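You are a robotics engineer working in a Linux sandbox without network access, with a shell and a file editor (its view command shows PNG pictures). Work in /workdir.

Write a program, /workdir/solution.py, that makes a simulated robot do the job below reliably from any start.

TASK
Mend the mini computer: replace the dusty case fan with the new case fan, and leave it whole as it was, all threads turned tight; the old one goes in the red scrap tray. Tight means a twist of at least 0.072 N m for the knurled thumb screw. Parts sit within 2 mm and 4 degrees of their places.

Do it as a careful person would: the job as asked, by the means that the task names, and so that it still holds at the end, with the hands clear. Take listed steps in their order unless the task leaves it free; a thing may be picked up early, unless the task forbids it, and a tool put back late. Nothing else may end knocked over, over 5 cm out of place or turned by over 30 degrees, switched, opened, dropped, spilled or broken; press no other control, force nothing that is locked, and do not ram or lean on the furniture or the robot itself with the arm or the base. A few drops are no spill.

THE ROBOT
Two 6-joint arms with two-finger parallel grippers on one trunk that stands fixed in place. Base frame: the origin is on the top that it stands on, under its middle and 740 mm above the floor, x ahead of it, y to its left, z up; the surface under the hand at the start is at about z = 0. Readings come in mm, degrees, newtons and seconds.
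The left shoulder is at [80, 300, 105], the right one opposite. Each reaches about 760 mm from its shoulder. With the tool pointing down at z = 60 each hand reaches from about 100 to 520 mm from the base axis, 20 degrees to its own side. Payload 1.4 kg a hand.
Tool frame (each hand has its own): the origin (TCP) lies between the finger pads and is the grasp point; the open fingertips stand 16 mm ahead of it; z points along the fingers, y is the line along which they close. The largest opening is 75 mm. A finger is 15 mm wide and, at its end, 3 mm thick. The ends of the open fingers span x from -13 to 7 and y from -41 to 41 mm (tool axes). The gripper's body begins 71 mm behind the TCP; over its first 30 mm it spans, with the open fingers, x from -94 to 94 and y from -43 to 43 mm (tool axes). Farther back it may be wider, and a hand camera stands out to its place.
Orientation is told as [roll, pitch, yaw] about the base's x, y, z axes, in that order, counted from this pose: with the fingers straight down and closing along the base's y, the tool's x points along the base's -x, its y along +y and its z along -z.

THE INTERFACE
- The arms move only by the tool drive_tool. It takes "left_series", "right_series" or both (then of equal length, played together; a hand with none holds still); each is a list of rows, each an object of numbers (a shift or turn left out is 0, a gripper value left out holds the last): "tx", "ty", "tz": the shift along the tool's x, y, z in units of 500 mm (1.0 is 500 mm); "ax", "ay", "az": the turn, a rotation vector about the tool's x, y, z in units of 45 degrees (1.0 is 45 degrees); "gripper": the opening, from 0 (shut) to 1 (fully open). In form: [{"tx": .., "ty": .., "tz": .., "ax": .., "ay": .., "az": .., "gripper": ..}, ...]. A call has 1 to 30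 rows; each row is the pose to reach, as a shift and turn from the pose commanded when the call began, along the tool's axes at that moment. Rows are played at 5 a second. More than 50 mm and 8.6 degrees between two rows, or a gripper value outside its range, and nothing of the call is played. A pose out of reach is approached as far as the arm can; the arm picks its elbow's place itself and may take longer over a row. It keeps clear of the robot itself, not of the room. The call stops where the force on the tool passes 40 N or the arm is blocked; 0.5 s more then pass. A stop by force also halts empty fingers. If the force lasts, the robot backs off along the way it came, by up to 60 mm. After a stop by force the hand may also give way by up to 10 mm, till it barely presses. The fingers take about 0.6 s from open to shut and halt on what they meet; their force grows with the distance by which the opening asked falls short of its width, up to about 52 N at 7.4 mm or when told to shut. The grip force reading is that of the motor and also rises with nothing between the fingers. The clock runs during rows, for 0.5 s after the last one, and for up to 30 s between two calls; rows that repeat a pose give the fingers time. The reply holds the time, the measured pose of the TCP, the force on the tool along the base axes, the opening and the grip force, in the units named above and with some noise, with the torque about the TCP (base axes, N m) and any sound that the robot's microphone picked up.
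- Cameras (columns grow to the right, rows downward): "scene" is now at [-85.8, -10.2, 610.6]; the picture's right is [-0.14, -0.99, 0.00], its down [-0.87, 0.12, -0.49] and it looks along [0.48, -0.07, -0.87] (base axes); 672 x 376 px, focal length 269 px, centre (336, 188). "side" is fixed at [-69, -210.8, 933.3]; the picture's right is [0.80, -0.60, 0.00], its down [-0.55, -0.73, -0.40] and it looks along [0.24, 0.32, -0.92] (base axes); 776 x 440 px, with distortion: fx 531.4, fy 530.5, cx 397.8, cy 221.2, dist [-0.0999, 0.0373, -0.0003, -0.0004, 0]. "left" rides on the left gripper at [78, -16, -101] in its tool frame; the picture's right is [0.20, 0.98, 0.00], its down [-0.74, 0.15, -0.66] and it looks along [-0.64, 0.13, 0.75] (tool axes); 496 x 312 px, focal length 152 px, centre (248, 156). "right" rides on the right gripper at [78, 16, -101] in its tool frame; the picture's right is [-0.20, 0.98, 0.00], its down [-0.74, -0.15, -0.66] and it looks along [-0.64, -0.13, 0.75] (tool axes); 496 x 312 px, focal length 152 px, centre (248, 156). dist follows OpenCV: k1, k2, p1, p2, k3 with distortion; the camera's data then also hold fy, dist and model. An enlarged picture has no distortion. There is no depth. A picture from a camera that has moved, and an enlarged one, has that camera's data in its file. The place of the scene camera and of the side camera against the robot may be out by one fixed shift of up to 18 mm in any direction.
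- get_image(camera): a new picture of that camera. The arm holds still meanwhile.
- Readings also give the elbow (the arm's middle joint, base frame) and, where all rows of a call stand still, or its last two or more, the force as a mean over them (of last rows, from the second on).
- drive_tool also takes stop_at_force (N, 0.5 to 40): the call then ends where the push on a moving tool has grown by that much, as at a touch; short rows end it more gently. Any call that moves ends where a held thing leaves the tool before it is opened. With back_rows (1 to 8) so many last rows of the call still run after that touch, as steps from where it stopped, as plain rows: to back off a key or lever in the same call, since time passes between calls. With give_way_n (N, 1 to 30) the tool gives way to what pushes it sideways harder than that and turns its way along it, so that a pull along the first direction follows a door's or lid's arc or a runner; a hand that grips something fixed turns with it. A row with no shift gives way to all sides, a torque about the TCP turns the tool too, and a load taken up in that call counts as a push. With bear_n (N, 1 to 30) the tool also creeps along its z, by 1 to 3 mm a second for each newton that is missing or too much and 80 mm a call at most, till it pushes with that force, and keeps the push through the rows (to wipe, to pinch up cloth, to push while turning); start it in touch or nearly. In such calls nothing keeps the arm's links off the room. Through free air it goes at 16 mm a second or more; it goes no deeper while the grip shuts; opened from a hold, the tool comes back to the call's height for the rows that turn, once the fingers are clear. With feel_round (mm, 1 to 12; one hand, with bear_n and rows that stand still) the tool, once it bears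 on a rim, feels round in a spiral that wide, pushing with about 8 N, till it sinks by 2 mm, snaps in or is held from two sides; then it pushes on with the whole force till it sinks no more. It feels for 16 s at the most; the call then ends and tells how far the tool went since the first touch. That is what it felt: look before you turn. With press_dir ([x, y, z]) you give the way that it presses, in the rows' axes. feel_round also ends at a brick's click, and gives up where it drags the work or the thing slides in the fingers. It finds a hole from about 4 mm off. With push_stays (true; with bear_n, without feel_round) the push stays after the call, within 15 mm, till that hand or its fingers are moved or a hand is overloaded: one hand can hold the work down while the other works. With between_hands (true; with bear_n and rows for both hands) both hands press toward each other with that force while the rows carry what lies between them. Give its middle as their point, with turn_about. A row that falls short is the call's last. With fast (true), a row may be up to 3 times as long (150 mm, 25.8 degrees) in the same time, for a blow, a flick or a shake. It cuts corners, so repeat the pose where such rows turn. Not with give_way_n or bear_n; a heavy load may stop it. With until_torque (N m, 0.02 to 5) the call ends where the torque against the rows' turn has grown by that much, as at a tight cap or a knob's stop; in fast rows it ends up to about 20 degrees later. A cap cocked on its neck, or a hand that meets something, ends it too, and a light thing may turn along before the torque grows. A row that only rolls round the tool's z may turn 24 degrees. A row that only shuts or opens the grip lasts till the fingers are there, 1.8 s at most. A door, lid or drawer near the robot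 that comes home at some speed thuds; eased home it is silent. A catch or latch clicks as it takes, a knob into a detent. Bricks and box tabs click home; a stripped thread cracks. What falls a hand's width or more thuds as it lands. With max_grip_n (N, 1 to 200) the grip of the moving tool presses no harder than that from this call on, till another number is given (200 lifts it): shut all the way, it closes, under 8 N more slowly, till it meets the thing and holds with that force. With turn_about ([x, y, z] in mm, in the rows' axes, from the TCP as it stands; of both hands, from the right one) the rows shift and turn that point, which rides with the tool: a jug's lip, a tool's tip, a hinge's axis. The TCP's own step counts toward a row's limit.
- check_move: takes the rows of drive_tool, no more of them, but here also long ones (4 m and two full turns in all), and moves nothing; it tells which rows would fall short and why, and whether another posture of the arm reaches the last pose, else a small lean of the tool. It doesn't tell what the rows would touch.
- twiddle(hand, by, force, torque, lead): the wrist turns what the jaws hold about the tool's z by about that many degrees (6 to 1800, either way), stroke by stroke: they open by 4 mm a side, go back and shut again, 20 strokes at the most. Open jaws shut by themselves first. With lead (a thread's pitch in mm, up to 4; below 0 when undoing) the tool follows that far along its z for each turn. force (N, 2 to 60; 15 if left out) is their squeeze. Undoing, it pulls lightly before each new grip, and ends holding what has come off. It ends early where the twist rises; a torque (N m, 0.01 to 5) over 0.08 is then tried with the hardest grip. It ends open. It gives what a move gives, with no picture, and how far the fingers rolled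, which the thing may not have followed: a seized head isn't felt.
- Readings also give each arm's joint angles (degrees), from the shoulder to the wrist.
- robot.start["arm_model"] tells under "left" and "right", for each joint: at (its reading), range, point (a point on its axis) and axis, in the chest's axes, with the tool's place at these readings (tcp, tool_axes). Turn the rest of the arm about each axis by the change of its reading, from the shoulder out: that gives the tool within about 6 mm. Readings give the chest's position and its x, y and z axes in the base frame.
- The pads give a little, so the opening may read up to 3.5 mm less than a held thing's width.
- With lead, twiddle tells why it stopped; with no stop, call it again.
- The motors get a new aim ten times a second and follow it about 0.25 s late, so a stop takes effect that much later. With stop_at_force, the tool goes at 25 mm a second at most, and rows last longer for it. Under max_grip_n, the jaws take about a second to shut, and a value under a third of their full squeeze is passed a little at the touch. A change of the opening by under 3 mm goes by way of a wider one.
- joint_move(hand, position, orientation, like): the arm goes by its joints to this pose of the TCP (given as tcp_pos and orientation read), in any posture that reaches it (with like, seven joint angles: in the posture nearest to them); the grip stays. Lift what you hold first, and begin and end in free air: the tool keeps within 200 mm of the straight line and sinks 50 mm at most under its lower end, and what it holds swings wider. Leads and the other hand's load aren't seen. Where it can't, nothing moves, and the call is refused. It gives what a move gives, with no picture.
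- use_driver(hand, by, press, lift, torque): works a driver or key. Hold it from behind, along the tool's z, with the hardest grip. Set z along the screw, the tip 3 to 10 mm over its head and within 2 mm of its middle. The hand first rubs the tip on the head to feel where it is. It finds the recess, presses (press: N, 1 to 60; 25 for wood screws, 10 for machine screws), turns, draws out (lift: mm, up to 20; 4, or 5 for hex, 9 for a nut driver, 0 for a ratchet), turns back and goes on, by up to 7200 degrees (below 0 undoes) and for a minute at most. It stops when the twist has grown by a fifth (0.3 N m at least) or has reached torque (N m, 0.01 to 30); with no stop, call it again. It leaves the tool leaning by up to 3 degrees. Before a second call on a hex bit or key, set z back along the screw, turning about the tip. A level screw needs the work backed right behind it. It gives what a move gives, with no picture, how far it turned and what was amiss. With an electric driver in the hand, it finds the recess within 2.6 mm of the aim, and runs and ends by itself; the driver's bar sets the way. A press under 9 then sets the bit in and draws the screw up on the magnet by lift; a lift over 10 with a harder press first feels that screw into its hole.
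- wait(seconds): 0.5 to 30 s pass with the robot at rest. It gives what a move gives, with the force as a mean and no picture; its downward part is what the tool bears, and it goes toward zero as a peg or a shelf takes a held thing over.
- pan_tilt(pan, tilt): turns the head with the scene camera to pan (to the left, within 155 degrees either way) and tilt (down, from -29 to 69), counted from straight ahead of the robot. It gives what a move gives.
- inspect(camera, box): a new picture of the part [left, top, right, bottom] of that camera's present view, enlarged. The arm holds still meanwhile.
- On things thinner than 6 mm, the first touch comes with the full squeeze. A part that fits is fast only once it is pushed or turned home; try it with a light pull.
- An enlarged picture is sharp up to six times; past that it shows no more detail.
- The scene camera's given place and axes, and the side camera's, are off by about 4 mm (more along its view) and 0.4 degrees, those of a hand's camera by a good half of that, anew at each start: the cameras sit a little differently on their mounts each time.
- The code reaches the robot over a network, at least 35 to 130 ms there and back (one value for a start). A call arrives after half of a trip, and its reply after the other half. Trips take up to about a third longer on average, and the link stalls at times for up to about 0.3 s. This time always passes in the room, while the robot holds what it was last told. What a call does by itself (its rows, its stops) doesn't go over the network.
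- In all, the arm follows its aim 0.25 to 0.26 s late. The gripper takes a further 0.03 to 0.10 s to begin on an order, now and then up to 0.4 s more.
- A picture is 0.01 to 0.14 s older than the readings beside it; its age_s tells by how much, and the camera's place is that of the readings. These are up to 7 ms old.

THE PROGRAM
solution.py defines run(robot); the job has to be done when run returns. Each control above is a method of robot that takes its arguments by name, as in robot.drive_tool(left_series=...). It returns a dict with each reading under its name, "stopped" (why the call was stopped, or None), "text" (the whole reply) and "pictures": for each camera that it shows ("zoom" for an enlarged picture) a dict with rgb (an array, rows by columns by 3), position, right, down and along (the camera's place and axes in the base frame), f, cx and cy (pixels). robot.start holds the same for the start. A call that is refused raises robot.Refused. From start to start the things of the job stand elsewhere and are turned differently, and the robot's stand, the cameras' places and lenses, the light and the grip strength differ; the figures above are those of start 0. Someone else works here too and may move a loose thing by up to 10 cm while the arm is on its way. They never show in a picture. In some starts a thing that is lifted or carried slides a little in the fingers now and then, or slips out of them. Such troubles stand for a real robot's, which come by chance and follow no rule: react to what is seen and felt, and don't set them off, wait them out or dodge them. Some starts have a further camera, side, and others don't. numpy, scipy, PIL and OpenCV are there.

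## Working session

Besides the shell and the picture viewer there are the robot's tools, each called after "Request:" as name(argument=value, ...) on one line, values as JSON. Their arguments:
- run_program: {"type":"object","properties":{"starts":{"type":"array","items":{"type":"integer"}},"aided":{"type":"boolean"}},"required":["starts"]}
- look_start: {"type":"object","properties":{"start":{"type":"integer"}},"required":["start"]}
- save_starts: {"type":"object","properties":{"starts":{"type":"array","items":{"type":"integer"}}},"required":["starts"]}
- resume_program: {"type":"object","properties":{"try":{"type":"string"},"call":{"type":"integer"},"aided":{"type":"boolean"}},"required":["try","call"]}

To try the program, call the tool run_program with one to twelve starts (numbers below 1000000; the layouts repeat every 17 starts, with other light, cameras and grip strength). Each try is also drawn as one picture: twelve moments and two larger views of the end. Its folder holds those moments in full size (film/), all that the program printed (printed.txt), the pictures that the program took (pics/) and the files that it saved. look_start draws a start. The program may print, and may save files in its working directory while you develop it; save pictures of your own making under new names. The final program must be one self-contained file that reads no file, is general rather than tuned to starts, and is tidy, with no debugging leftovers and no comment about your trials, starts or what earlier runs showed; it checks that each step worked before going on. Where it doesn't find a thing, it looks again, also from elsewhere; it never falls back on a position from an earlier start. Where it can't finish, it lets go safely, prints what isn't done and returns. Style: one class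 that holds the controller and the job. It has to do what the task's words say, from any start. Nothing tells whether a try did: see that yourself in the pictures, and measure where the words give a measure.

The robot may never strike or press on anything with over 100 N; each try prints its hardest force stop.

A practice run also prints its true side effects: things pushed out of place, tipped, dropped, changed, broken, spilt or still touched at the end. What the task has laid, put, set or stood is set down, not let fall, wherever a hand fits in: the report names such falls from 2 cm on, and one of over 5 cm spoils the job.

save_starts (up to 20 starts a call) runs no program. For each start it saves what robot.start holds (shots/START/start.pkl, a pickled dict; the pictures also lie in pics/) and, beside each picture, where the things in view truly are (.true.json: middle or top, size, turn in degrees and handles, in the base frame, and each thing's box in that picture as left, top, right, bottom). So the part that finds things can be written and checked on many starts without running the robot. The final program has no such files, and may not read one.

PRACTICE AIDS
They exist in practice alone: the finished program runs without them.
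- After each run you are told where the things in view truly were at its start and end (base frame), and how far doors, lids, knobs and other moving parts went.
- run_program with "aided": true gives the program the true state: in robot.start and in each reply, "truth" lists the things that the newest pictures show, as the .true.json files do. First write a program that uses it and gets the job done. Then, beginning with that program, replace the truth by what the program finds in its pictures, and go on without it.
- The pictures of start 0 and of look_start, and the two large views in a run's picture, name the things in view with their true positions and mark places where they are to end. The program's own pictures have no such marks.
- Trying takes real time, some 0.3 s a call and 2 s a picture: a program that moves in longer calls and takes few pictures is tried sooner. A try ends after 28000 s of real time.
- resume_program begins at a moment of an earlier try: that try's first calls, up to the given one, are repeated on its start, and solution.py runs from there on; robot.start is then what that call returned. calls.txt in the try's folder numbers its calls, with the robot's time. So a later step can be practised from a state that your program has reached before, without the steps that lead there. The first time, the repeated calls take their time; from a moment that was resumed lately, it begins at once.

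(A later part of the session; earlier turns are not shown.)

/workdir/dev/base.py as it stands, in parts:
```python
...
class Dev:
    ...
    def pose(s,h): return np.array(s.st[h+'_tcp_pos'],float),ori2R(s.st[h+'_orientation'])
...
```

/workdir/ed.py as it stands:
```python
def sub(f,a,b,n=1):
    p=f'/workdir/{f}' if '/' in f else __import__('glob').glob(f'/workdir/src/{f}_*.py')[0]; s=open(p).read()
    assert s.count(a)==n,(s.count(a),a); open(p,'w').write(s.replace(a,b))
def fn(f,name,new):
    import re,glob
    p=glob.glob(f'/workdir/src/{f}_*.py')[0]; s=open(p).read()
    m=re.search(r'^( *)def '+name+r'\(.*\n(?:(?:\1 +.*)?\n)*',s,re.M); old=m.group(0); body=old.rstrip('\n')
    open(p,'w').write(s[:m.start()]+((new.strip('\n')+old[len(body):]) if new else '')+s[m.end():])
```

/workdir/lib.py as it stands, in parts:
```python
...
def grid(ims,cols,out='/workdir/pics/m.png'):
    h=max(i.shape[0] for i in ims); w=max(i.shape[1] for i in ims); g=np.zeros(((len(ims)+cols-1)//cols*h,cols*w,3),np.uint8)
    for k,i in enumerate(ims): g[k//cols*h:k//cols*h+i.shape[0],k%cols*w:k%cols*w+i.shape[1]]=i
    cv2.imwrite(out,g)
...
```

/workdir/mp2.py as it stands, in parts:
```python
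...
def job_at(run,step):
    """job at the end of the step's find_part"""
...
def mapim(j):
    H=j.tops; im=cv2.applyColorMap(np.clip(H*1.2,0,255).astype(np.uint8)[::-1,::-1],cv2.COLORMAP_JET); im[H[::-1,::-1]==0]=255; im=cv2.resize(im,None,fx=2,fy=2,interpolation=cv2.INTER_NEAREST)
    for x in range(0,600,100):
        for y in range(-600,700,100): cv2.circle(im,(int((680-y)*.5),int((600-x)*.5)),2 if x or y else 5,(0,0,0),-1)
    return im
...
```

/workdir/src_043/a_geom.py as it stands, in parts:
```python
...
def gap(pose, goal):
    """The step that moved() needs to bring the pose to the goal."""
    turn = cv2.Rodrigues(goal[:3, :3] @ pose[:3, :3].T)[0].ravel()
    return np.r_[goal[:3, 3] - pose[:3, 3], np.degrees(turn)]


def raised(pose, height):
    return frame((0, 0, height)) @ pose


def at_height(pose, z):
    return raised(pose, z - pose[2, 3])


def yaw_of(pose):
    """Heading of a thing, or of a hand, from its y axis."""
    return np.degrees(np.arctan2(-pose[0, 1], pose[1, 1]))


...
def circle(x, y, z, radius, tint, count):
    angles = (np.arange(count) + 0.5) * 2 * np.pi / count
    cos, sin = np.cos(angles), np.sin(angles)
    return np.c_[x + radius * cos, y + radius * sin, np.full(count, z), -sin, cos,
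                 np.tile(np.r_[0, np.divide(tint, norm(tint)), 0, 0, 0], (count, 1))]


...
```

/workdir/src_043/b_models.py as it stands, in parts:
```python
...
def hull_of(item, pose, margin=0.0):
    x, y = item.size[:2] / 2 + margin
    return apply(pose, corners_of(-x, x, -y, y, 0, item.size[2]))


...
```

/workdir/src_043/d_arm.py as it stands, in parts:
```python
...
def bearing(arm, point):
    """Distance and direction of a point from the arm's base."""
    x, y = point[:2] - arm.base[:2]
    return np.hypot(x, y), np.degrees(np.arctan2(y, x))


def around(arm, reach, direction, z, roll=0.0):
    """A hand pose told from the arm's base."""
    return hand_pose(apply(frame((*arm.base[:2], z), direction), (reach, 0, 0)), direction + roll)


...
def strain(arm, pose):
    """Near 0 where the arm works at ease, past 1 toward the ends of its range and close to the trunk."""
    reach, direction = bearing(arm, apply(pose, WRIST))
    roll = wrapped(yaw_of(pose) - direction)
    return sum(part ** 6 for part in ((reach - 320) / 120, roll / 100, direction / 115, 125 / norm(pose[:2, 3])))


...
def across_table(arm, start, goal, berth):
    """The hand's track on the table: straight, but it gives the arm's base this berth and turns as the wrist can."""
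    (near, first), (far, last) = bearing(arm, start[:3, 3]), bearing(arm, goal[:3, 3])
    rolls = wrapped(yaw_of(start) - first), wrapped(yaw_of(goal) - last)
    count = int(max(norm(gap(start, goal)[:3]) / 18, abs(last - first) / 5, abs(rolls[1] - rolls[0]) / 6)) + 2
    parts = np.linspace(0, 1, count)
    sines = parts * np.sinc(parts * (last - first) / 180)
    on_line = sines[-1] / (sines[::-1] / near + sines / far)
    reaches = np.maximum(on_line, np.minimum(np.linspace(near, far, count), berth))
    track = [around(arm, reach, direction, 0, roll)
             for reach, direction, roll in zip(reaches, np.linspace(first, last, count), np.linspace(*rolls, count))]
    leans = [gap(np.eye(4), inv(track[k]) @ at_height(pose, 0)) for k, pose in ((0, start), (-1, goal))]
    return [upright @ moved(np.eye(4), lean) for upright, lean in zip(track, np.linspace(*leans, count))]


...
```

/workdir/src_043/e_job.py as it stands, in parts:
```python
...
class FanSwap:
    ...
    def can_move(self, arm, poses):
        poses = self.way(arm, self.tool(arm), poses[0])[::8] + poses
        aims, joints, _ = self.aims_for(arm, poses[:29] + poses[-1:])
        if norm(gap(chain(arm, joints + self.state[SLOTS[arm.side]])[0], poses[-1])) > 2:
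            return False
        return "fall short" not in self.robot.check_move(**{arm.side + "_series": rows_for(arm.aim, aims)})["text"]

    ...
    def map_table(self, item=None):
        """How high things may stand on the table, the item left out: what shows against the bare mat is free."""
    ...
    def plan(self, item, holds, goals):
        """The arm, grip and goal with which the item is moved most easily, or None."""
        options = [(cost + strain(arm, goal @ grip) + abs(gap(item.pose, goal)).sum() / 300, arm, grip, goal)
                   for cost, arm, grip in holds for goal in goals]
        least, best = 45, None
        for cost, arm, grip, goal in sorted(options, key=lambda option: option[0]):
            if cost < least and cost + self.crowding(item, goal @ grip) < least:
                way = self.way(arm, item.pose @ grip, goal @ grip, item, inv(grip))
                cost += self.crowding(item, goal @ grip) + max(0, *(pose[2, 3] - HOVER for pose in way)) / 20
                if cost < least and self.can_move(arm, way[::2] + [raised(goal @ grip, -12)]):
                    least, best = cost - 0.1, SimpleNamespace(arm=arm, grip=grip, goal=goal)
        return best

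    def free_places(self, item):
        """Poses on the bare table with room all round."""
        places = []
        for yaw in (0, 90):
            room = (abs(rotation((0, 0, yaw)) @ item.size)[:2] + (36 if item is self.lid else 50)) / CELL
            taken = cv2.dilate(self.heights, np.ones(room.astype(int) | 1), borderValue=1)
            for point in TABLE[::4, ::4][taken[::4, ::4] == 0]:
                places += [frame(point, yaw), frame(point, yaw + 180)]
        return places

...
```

```bash
cd /workdir && V=1 W=520 ./L 043_start66/ 324 328 | grep -vE "learn| fit |TRUTH|SURVEY|SCRAP" | cut -c1-420 | head -8; cat > t25.py <<'E'
from mp2 import *
import re
ims=[]
for a in sys.argv[1:]:
    run,step=a.split(':'); j,item=job_at(run.replace('_','_start')+'/',int(step)); j.map_table(item); j.can_move=lambda *a:True
    holds=list(j.holds(item)); places=j.free_places(item); plan=j.plan(item,holds,places)
    im=mapim(j)
    for p in places: cv2.circle(im,(int((680-p[1,3])*.5),int((600-p[0,3])*.5)),1 if abs(p[0,0])>.5 else 3,(0,160,0),1)
    way=j.way(plan.arm,item.pose@plan.grip,plan.goal@plan.grip,item,inv(plan.grip))
    print(a,item.name,plan.arm.side,yaw_of(plan.grip).round(),plan.goal[:2,3],yaw_of(plan.goal).round(),f'strain {strain(plan.arm,plan.goal@plan.grip):.1f}',' '.join(f'{p[2,3]:.0f}' for p in way[::2]))
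    for p in way: cv2.circle(im,(int((680-p[1,3])*.5),int((600-p[0,3])*.5)),2,(255,0,255),-1)
    q=hull_of(item,plan.goal)[[0,2,6,4]]; cv2.polylines(im,[np.c_[(680-q[:,1])*.5,(600-q[:,0])*.5].astype(np.int32)],True,(0,0,0),1)
    cv2.putText(im,a,(33,344),0,0.7,(0,0,0),2); ims.append(im[20:350,30:650])
grid(ims,2 if len(ims)<5 else 3)
E
python t25.py 043_66:3 043_66:4 043_75:3 043_75:4; grep -h "plan ->" runs/043*/log.txt | grep -E ",0.0 y[-0-9.]+ t0.0\)\]" | sed -E 's/.*\[(\w+),\(0.0,0.0,([0-9.]+) y([-0-9]+).*\),\((.*),0.0 y([-0-9]+).*/\1 \2 g\3 \4 y\5/' | sort | uniq -c | awk '{printf "%s; ", $0}' | tr -s ' '
```

```text
 324 619 . l 7 [17.7,-110.3,109.8] F [-0.6,7.1,-2.5] Tz 0.05 o 69.5 
 324 619 glide miss [0.2 0.7 -0.5 -0. 0. -0.1]
 325 624 . l 30 [32.4,-27.8,188.2] F [0.4,-6.2,3.8] Tz 0.05 o 69.5 !! left hand out of reach,approached as far as the arm can: row 9 (row 9: the arm would meet the robot's body; short by 13.0 mm and 0.0 degrees)
 325 624 RAISED scrap RuntimeError('the left arm did not arrive: out of reach')
 326 625 . l 30 [34.1,-26.9,189.4] F [0.1,-5.8,2.9] Tz 0.05 o 69.5 !! left hand out of reach,approached as far as the arm can: row 3 (row 3: the arm would meet the robot's body; short by 22.0 mm and 0.0 degrees)
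 326 625 RAISED scrap RuntimeError('the left arm did not arrive: out of reach')
 327 626 . l 30 [33.7,-27.1,189.6] F [-0.5,-1.5,0.5] Tz 0.05 o 69.5 !! left hand out of reach,approached as far as the arm can: row 3 (row 3: the arm would meet the robot's body; short by 22.0 mm and 0.0 degrees)
 327 626 RAISED scrap RuntimeError('the left arm did not arrive: out of reach')
043_66:3 drive bridge left -90.0 [264. 184.] -0.0 strain 0.0 93 93 93 93 93 93 69
043_66:4 air duct right -0.0 [ -40. -152.] 90.0 strain 1.8 90 90 90 90 90 82 82 82 82
043_75:3 drive bridge left -90.0 [120. 104.] -0.0 strain 0.4 93 93 93 93 93
043_75:4 air duct left -0.0 [440. 360.] 90.0 strain 0.2 90 90 100 112 112 112 107 91 69
 1 285 565 plan -> [left,(0.0,4.4,21.7 y-90.0 t20.0),(280.0,216.0,0.0 y-0.0 t0.0)]; 1 435 687 plan -> [right,(4.4,-0.0,18.7 y180.0 t20.0),(136.0,8.0,0.0 y-90.0 t0.0)]; 1 486 789 plan -> [left,(4.4,-0.0,18.7 y180.0 t20.0),(24.0,136.0,0.0 y-0.0 t0.0)]; 1 529 818 plan -> [left,(4.4,-0.0,18.7 y180.0 t20.0),(24.0,136.0,0.0 y-0.0 t0.0)]; 1 573 852 plan -> [left,(4.4,-0.0,18.7 y180.0 t20.0),(24.0,136.0,0.0 y-0.0 t0.0)]; 1 657 907 plan -> [left,(4.4,-0.0,18.7 y180.0 t20.0),(24.0,136.0,0.0 y-0.0 t0.0)]; 1 left 19.5 g-0 120.0,-72.0 y-90; 2 left 19.5 g-0 120.0,104.0 y-90; 1 left 19.5 g-0 264.0,72.0 y-0; 1 left 19.5 g-0 440.0,360.0 y90; 1 left 19.5 g-0 72.0,-120.0 y-0; 1 left 19.5 g-0 8.0,-120.0 y-0; 1 left 19.5 g-0 88.0,104.0 y-0; 1 left 19.5 g-90 120.0,-24.0 y-0; 1 left 22.5 g-90 104.0,104.0 y-0; 1 left 22.5 g-90 120.0,104.0 y-0; 2 left 22.5 g-90 136.0,88.0 y-0; 1 left 22.5 g-90 232.0,168.0 y-0; 1 left 22.5 g-90 248.0,232.0 y90; 1 left 22.5 g-90 264.0,184.0 y-0; 3 left 22.5 g-90 264.0,216.0 y-0; 1 left 22.5 g-90 296.0,216.0 y-0; 1 left 28.0 g-0 296.0,344.0 y-0; 1 right 19.5 g-0 104.0,-104.0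 y90; 2 right 19.5 g-0 120.0,-104.0 y90; 1 right 19.5 g-0 216.0,72.0 y-0; 1 right 19.5 g-0 72.0,120.0 y-0; 1 right 19.5 g180 136.0,40.0 y-90; 1 right 22.5 g90 104.0,-104.0 y-90; 1 right 22.5 g90 120.0,-104.0 y-0; 1 right 22.5 g90 136.0,56.0 y-0; 1 right 28.0 g-0 264.0,-296.0 y-0; 4 right 28.0 g-0 264.0,-344.0 y-0; 1 right 28.0 g-0 264.0,-360.0 y-0; 1 right 28.0 g-0 264.0,-408.0 y-0; 1 right 28.0 g-0 280.0,-280.0 y-0; 1 right 28.0 g-0 280.0,-408.0 y-0; 1 right 28.0 g-0 280.0,-456.0 y-0; 1 right 28.0 g-0 312.0,-456.0 y-0; 
```

View /workdir/pics/m.png

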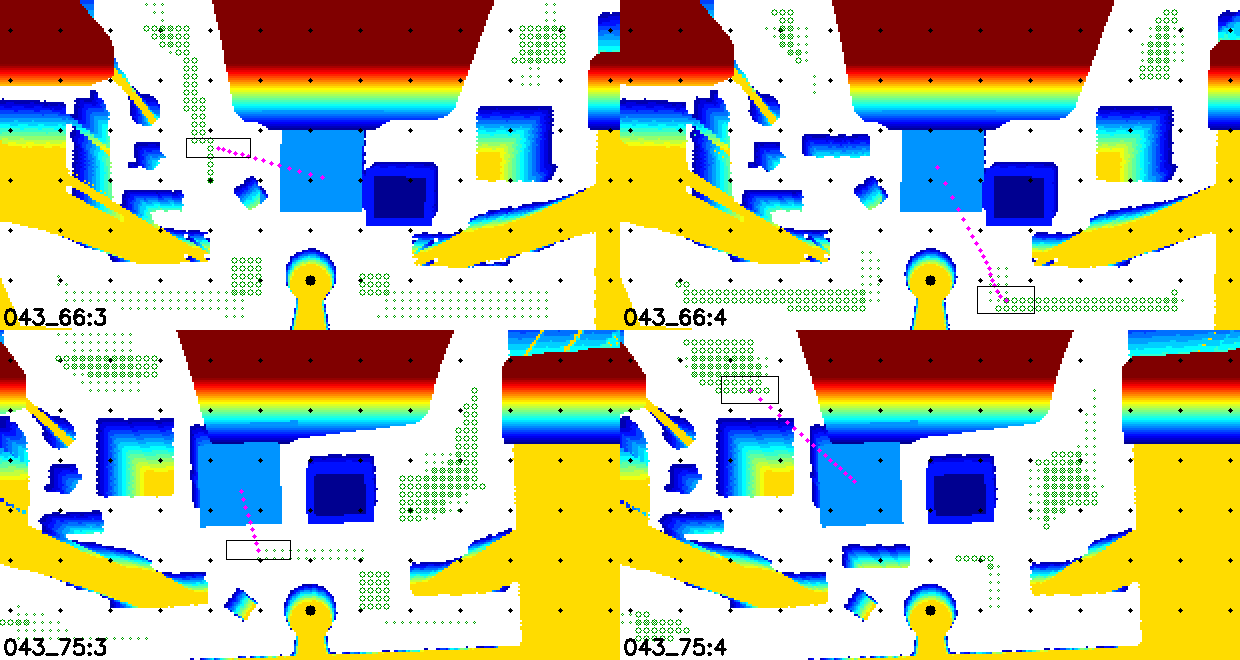

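```bash
cd /workdir && python - <<'E'
from ed import *
sub('d','np.sinc(parts * (last - first) / 180)','np.sinc(parts * min(abs(last - first), 170) / 180)')
sub('d','''    return sum(part ** 6 for part in ((reach - 320) / 120, roll / 100, direction / 115, 125 / norm(pose[:2, 3])))''',
'''    from_trunk = norm(np.linspace(arm.base[:2], pose[:2, 3], 20), axis=1).min()
    return sum(part ** 6 for part in ((reach - 320) / 120, roll / 100, direction / 115, 125 / from_trunk))''')
sub('e','(36 if item is self.lid else 50)','36')
sub('e','''                if cost < least and self.can_move(arm, way[::2] + [raised(goal @ grip, -12)]):
''','''                end = [raised(goal @ grip, -12)]
                if cost < least and self.can_move(arm, way[::2] + end) and self.can_move(arm, end):
''')
sub('e','with which the item is moved most easily, or None.','with which the item is moved most easily and can be reached again, or None.')
E
cat > t26.py <<'E'
from mp2 import *
j,item=job_at('043_start75/',4); rng=np.random.default_rng(0); worst=0; step=0
for arm in j.arms.values():
  for _ in range(400):
    a,b=[around(arm,rng.uniform(120,520),rng.choice([92*arm.outward,rng.uniform(-140,140)]),100,rng.uniform(-100,100)) for _ in range(2)]
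    tr=across_table(arm,a,b,rng.choice([185,230])); r=[bearing(arm,p[:3,3])[0] for p in tr]
    assert np.isfinite(r).all() and norm(gap(tr[0],at_height(a,0)))<1e-3 and norm(gap(tr[-1],at_height(b,0)))<1e-3
    worst=max(worst,max(r)-max(r[0],r[-1])); step=max(step,max(norm(gap(p,q)[:3]) for p,q in zip(tr,tr[1:])))
print('overshoot',worst,'longest step',step)
E
python t26.py; python t25.py 043_66:3 043_66:4 043_75:3 043_75:4 043_65:3 043_65:4 043_73:3 043_73:4 043_64:4; grep -n -B3 -m1 "fell short" runs/043_start75/log.txt | cut -c1-250
```

```text
overshoot 0 longest step 335.0730677603602
043_66:3 drive bridge left -90.0 [248. 152.] -0.0 strain 0.0 93 93 93 93 93 93
043_66:4 air duct right -0.0 [ -40. -152.] 90.0 strain 1.8 90 90 90 90 90 82 82 82 82
043_75:3 drive bridge left -90.0 [120. 120.] -0.0 strain 0.4 93 93 93 93 93
043_75:4 air duct left -0.0 [440. 360.] 90.0 strain 0.2 90 90 100 112 112 112 107 91 69
043_65:3 drive bridge left -90.0 [216. 152.] -0.0 strain 0.1 93 93 93 93 93 93
043_65:4 air duct right -0.0 [  -8. -136.] 90.0 strain 1.6 90 90 90 90 90 92 92 92 82
043_73:3 drive bridge right 90.0 [ 152. -104.] -0.0 strain 0.2 93 93 93 93
043_73:4 air duct right -0.0 [248.  72.] -0.0 strain 1.1 90 90 90 90 90
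043_64:4 air duct right -0.0 [216.  72.] -0.0 strain 0.6 90 90 90 90 90
43-  24     33  CALIBRATE left 
44-  25     54   . l 30  [288.9, 218.2, 207.8] F [-4.0, 0.7, -5.0] Tz 0.03 o 74.9 
45-  26     57   . l 12  [237.4, 141.2, 147.8] F [3.6, -2.8, 2.7] Tz 0.06 o 74.9 
46:  26     57   RAISED calibrate RuntimeError('the left arm did not arrive: it fell short')
```

View /workdir/pics/m.png

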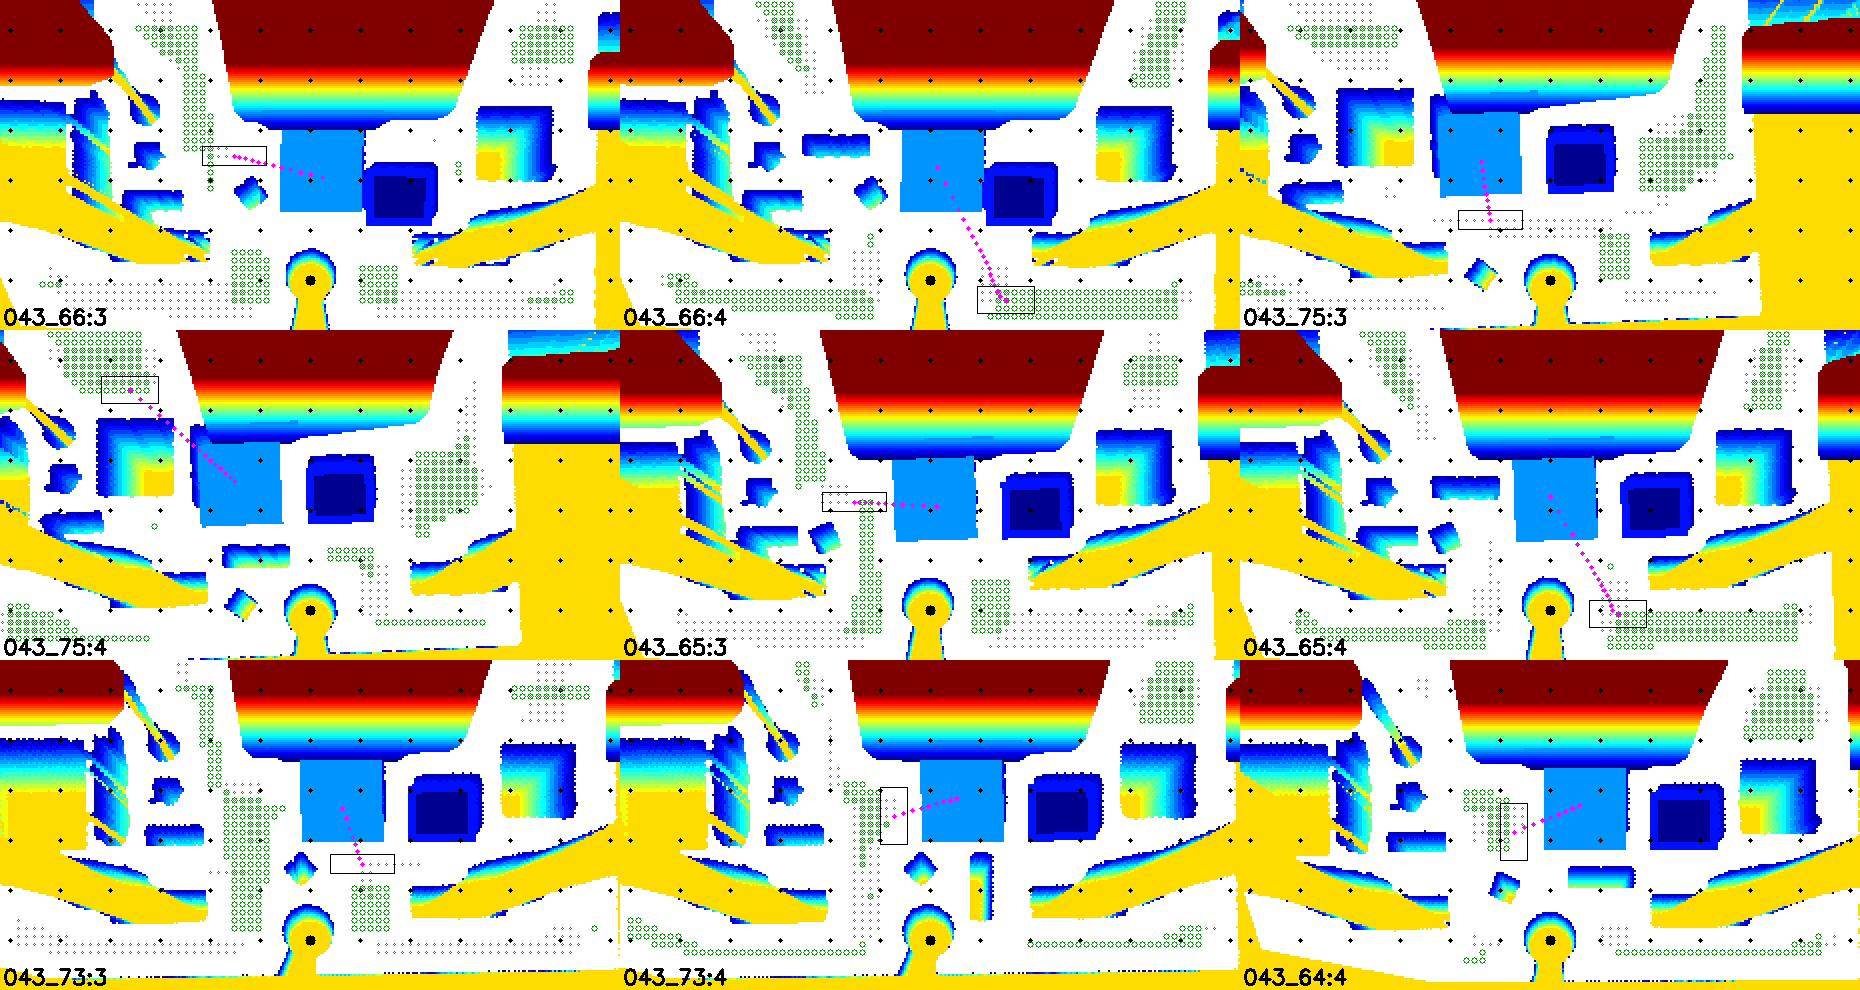

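```bash
cd /workdir && wc -l src/*.py && cat src/a_geom.py src/d_arm.py
```

```text
  123 src/a_geom.py
  142 src/b_models.py
  148 src/c_vis.py
  117 src/d_arm.py
  806 src/e_job.py
 1336 total
"""Replace the case fan of the mini computer.

The thumb screw is undone and rides in its hole while the lid is set aside. The drive bridge and the
air duct follow, the dusty fan goes to the scrap tray, and everything is built up again over the new fan.
The arm's readings are only a first guess: every grasp and every fit is steered by matching edge models
of the things to the hand camera's pictures. Lengths are in mm, angles in degrees, poses are 4 x 4 matrices.
"""
from types import SimpleNamespace

import cv2
import numpy as np
from numpy.linalg import inv, norm


# ---------------------------------------------------------------- poses

def rotation(vector):
    return cv2.Rodrigues(np.radians(np.asarray(vector, float)))[0]


def frame(position=(0, 0, 0), yaw=0.0, axes=None):
    pose = np.eye(4)
    pose[:3, :3] = rotation((0, 0, yaw)) if axes is None else axes
    pose[:3, 3] = position
    return pose


def squared(axes):
    """The rotation matrix nearest to rounded axes."""
    u, _, vt = np.linalg.svd(np.asarray(axes, float))
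    return u @ vt


def apply(pose, points):
    return np.asarray(points, float) @ pose[:3, :3].T + pose[:3, 3]


def moved(pose, step, pivot=None):
    """The pose shifted by step[:3] and turned by the rotation vector step[3:] about the pivot (base axes)."""
    pivot = pose[:3, 3] if pivot is None else pivot
    turn = rotation(step[3:])
    return frame(pivot + step[:3] - turn @ pivot, axes=turn) @ pose


def gap(pose, goal):
    """The step that moved() needs to bring the pose to the goal."""
    turn = cv2.Rodrigues(goal[:3, :3] @ pose[:3, :3].T)[0].ravel()
    return np.r_[goal[:3, 3] - pose[:3, 3], np.degrees(turn)]


def raised(pose, height):
    return frame((0, 0, height)) @ pose


def at_height(pose, z):
    return raised(pose, z - pose[2, 3])


def yaw_of(pose):
    """Heading of a thing, or of a hand, from its y axis."""
    return np.degrees(np.arctan2(-pose[0, 1], pose[1, 1]))


def tilt_of(pose):
    return np.degrees(np.arccos(min(1.0, abs(pose[2, 2]))))


def levelled(pose, z):
    return frame((pose[0, 3], pose[1, 3], z), yaw_of(pose))


def wrapped(angle, period=360.0):
    return (angle + period / 2) % period - period / 2


DOWN = frame(axes=np.diag([-1.0, 1.0, -1.0]))


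def hand_pose(position, yaw):
    return frame(position, yaw) @ DOWN


# ---------------------------------------------------------------- edge models
# An edge point is a row of 12 numbers: its place, the direction along the edge (seen from above, the
# face lies to the left), the colour weights that are higher on the face than beside it, and a direction
# from which the camera has to look for the edge to show (zeros: from anywhere).

def edge(start, end, tint, facing=(0, 0, 0), step=2.0):
    start, end = np.array(start, float), np.array(end, float)
    length = norm(end - start)
    count = max(2, int(length / step))
    places = start + np.outer((np.arange(count) + 0.5) / count, end - start)
    return np.c_[places, np.tile(np.r_[(end - start) / length, np.divide(tint, norm(tint)), facing], (count, 1))]


def outline(x0, x1, y0, y1, z, tint, side=0, trim=1.5, step=2.0):
    """A level rectangle; side 1 keeps the edges on the camera's side only, side -1 the others."""
    corners = np.array([(x0, y0, z), (x1, y0, z), (x1, y1, z), (x0, y1, z)], float)
    edges = []
    for start, end in zip(corners, np.roll(corners, -1, axis=0)):
        along = (end - start) / norm(end - start)
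        outward = np.array([along[1], -along[0], 0])
        edges.append(edge(start + trim * along, end - trim * along, tint, side * outward, step))
    return np.vstack(edges)


def slab(x0, x1, y0, y1, z0, z1, tint, step=2.0):
    """The silhouette of a flat box."""
    return np.vstack([outline(x0, x1, y0, y1, z1, tint, -1, step=step),
                      outline(x0, x1, y0, y1, z0, tint, 1, step=step)])


def circle(x, y, z, radius, tint, count):
    angles = (np.arange(count) + 0.5) * 2 * np.pi / count
    cos, sin = np.cos(angles), np.sin(angles)
    return np.c_[x + radius * cos, y + radius * sin, np.full(count, z), -sin, cos,
                 np.tile(np.r_[0, np.divide(tint, norm(tint)), 0, 0, 0], (count, 1))]


def corners_of(x0, x1, y0, y1, z0, z1):
    return np.array([(x, y, z) for x in (x0, x1) for y in (y0, y1) for z in (z0, z1)], float)


# ---------------------------------------------------------------- the arms

JOINTS = [0, 1, 3, 4, 5, 6]    # the readings list one joint that these arms lack
FRICTION = np.array([0.06, 0.2, 0.11, 0.3, 0.44, 0.47])    # how far each motor stays behind its aim
PLAY = np.array([0.14, 0.06, 0.02, 0.06, 0.08, 0.05])      # how far each link stays behind its motor
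BEND = 3                       # the joint that bends the wrist down
WRIST = (-44, 0, -131)         # the last joint in the tool frame
HOVER, ALOFT = 106.0, 185.0    # heights of the TCP: just over the computer, and over all that stands about


def read_pose(readings, side):
    roll, pitch, yaw = readings[side + "_orientation"]
    axes = rotation((0, 0, yaw)) @ rotation((0, pitch, 0)) @ rotation((roll, 0, 0))
    return frame(readings[side + "_tcp_pos"], axes=axes) @ DOWN


def read_joints(readings, side):
    return np.array(readings[side + "_joint angles"], float)[JOINTS]


def make_arm(start, side):
    model = start["arm_model"][side]
    zero, limits, points, axes = (np.array(model[key], float)[JOINTS] for key in ("at", "range", "point", "axis"))
    chest = frame(start["chest position"], axes=squared(np.transpose(start["chest axes"])))
    return SimpleNamespace(side=side, outward=1 if side == "left" else -1, zero=zero, limits=limits, points=points,
                           axes=axes / norm(axes, axis=1, keepdims=True), chest=chest, base=apply(chest, points[0]),
                           tool=frame(model["tcp"], axes=squared(np.transpose(model["tool_axes"]))),
                           aim=read_pose(start, side), links=read_joints(start, side), lead=np.zeros(6),
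                           mount=inv(read_pose(start, side)) @ make_view(start["pictures"][side]).pose,
                           due=None, held=None, in_hand=None)


def chain(arm, joints):
    """The tool's pose at these joint angles, and how one degree of each joint shifts and turns it."""
    pose, points, axes = arm.chest, [], []
    for point, axis, angle in zip(arm.points, arm.axes, joints - arm.zero):
        points.append(apply(pose, point))
        axes.append(pose[:3, :3] @ axis)
        turn = rotation(axis * angle)
        pose = pose @ frame(point - turn @ point, axes=turn)
    pose = pose @ arm.tool
    return pose, np.c_[np.radians(np.cross(axes, pose[:3, 3] - points)), axes].T


def solve(arm, goal, joints, most=np.inf):
    """The joint angles, near the given ones, for the goal. Past the `most` that the wrist bends, the hand leans."""
    weights = np.diag([1, 1, 1, 0.01, 0.01, 0.01])
    for _ in range(25):
        pose, slopes = chain(arm, joints)
        give = inv(slopes.T @ weights @ slopes + 1e-5 * np.eye(6))
        change = give @ slopes.T @ weights @ gap(pose, goal)
        change -= give[BEND] / give[BEND, BEND] * max(joints[BEND] + change[BEND] - most, 0)
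        joints = joints + change / max(1.0, abs(change).max() / 25)
        if abs(change).max() < 0.05:
            break
    return joints


def bearing(arm, point):
    """Distance and direction of a point from the arm's base."""
    x, y = point[:2] - arm.base[:2]
    return np.hypot(x, y), np.degrees(np.arctan2(y, x))


def around(arm, reach, direction, z, roll=0.0):
    """A hand pose told from the arm's base."""
    return hand_pose(apply(frame((*arm.base[:2], z), direction), (reach, 0, 0)), direction + roll)


def aloft(arm, direction, roll=0.0):
    """A hand pose above all that stands on the table; the angles count toward the arm's own side."""
    return around(arm, 235, direction * arm.outward, ALOFT, roll * arm.outward)


def strain(arm, pose):
    """Near 0 where the arm works at ease, past 1 toward the ends of its range and close to the trunk."""
    reach, direction = bearing(arm, apply(pose, WRIST))
    roll = wrapped(yaw_of(pose) - direction)
    from_trunk = norm(np.linspace(arm.base[:2], pose[:2, 3], 20), axis=1).min()
    return sum(part ** 6 for part in ((reach - 320) / 120, roll / 100, direction / 115, 125 / from_trunk))


def straight(start, goal, step, turn=6.0):
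    way = gap(start, goal)
    count = int(max(norm(way[:3]) / step, norm(way[3:]) / turn)) + 1
    return [moved(start, way * (k + 1) / count) for k in range(count)]


def filled(poses, step, turn):
    """The way through these poses, from the first on, in steps no longer than these."""
    return [pose for start, goal in zip(poses, poses[1:]) for pose in straight(start, goal, step, turn)]


def across_table(arm, start, goal, berth):
    """The hand's track on the table: straight, but it gives the arm's base this berth and turns as the wrist can."""
    (near, first), (far, last) = bearing(arm, start[:3, 3]), bearing(arm, goal[:3, 3])
    rolls = wrapped(yaw_of(start) - first), wrapped(yaw_of(goal) - last)
    count = int(max(norm(gap(start, goal)[:3]) / 18, abs(last - first) / 5, abs(rolls[1] - rolls[0]) / 6)) + 2
    parts = np.linspace(0, 1, count)
    sines = parts * np.sinc(parts * min(abs(last - first), 170) / 180)
    on_line = sines[-1] / (sines[::-1] / near + sines / far)
    reaches = np.maximum(on_line, np.minimum(np.linspace(near, far, count), berth))
    track = [around(arm, reach, direction, 0, roll)
             for reach, direction, roll in zip(reaches, np.linspace(first, last, count), np.linspace(*rolls, count))]
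    leans = [gap(np.eye(4), inv(track[k]) @ at_height(pose, 0)) for k, pose in ((0, start), (-1, goal))]
    return [upright @ moved(np.eye(4), lean) for upright, lean in zip(track, np.linspace(*leans, count))]


def rows_for(start, aims):
    rows, turn = [], np.zeros(3)
    for aim in aims:
        step = gap(np.eye(4), inv(start) @ aim)
        turn = step[3:] * (1 - 360 / norm(step[3:]) if norm(step[3:] - turn) > 180 else 1)
        rows.append(dict(zip(("tx", "ty", "tz", "ax", "ay", "az"), np.r_[step[:3] / 500, turn / 45].tolist())))
    return rows
```

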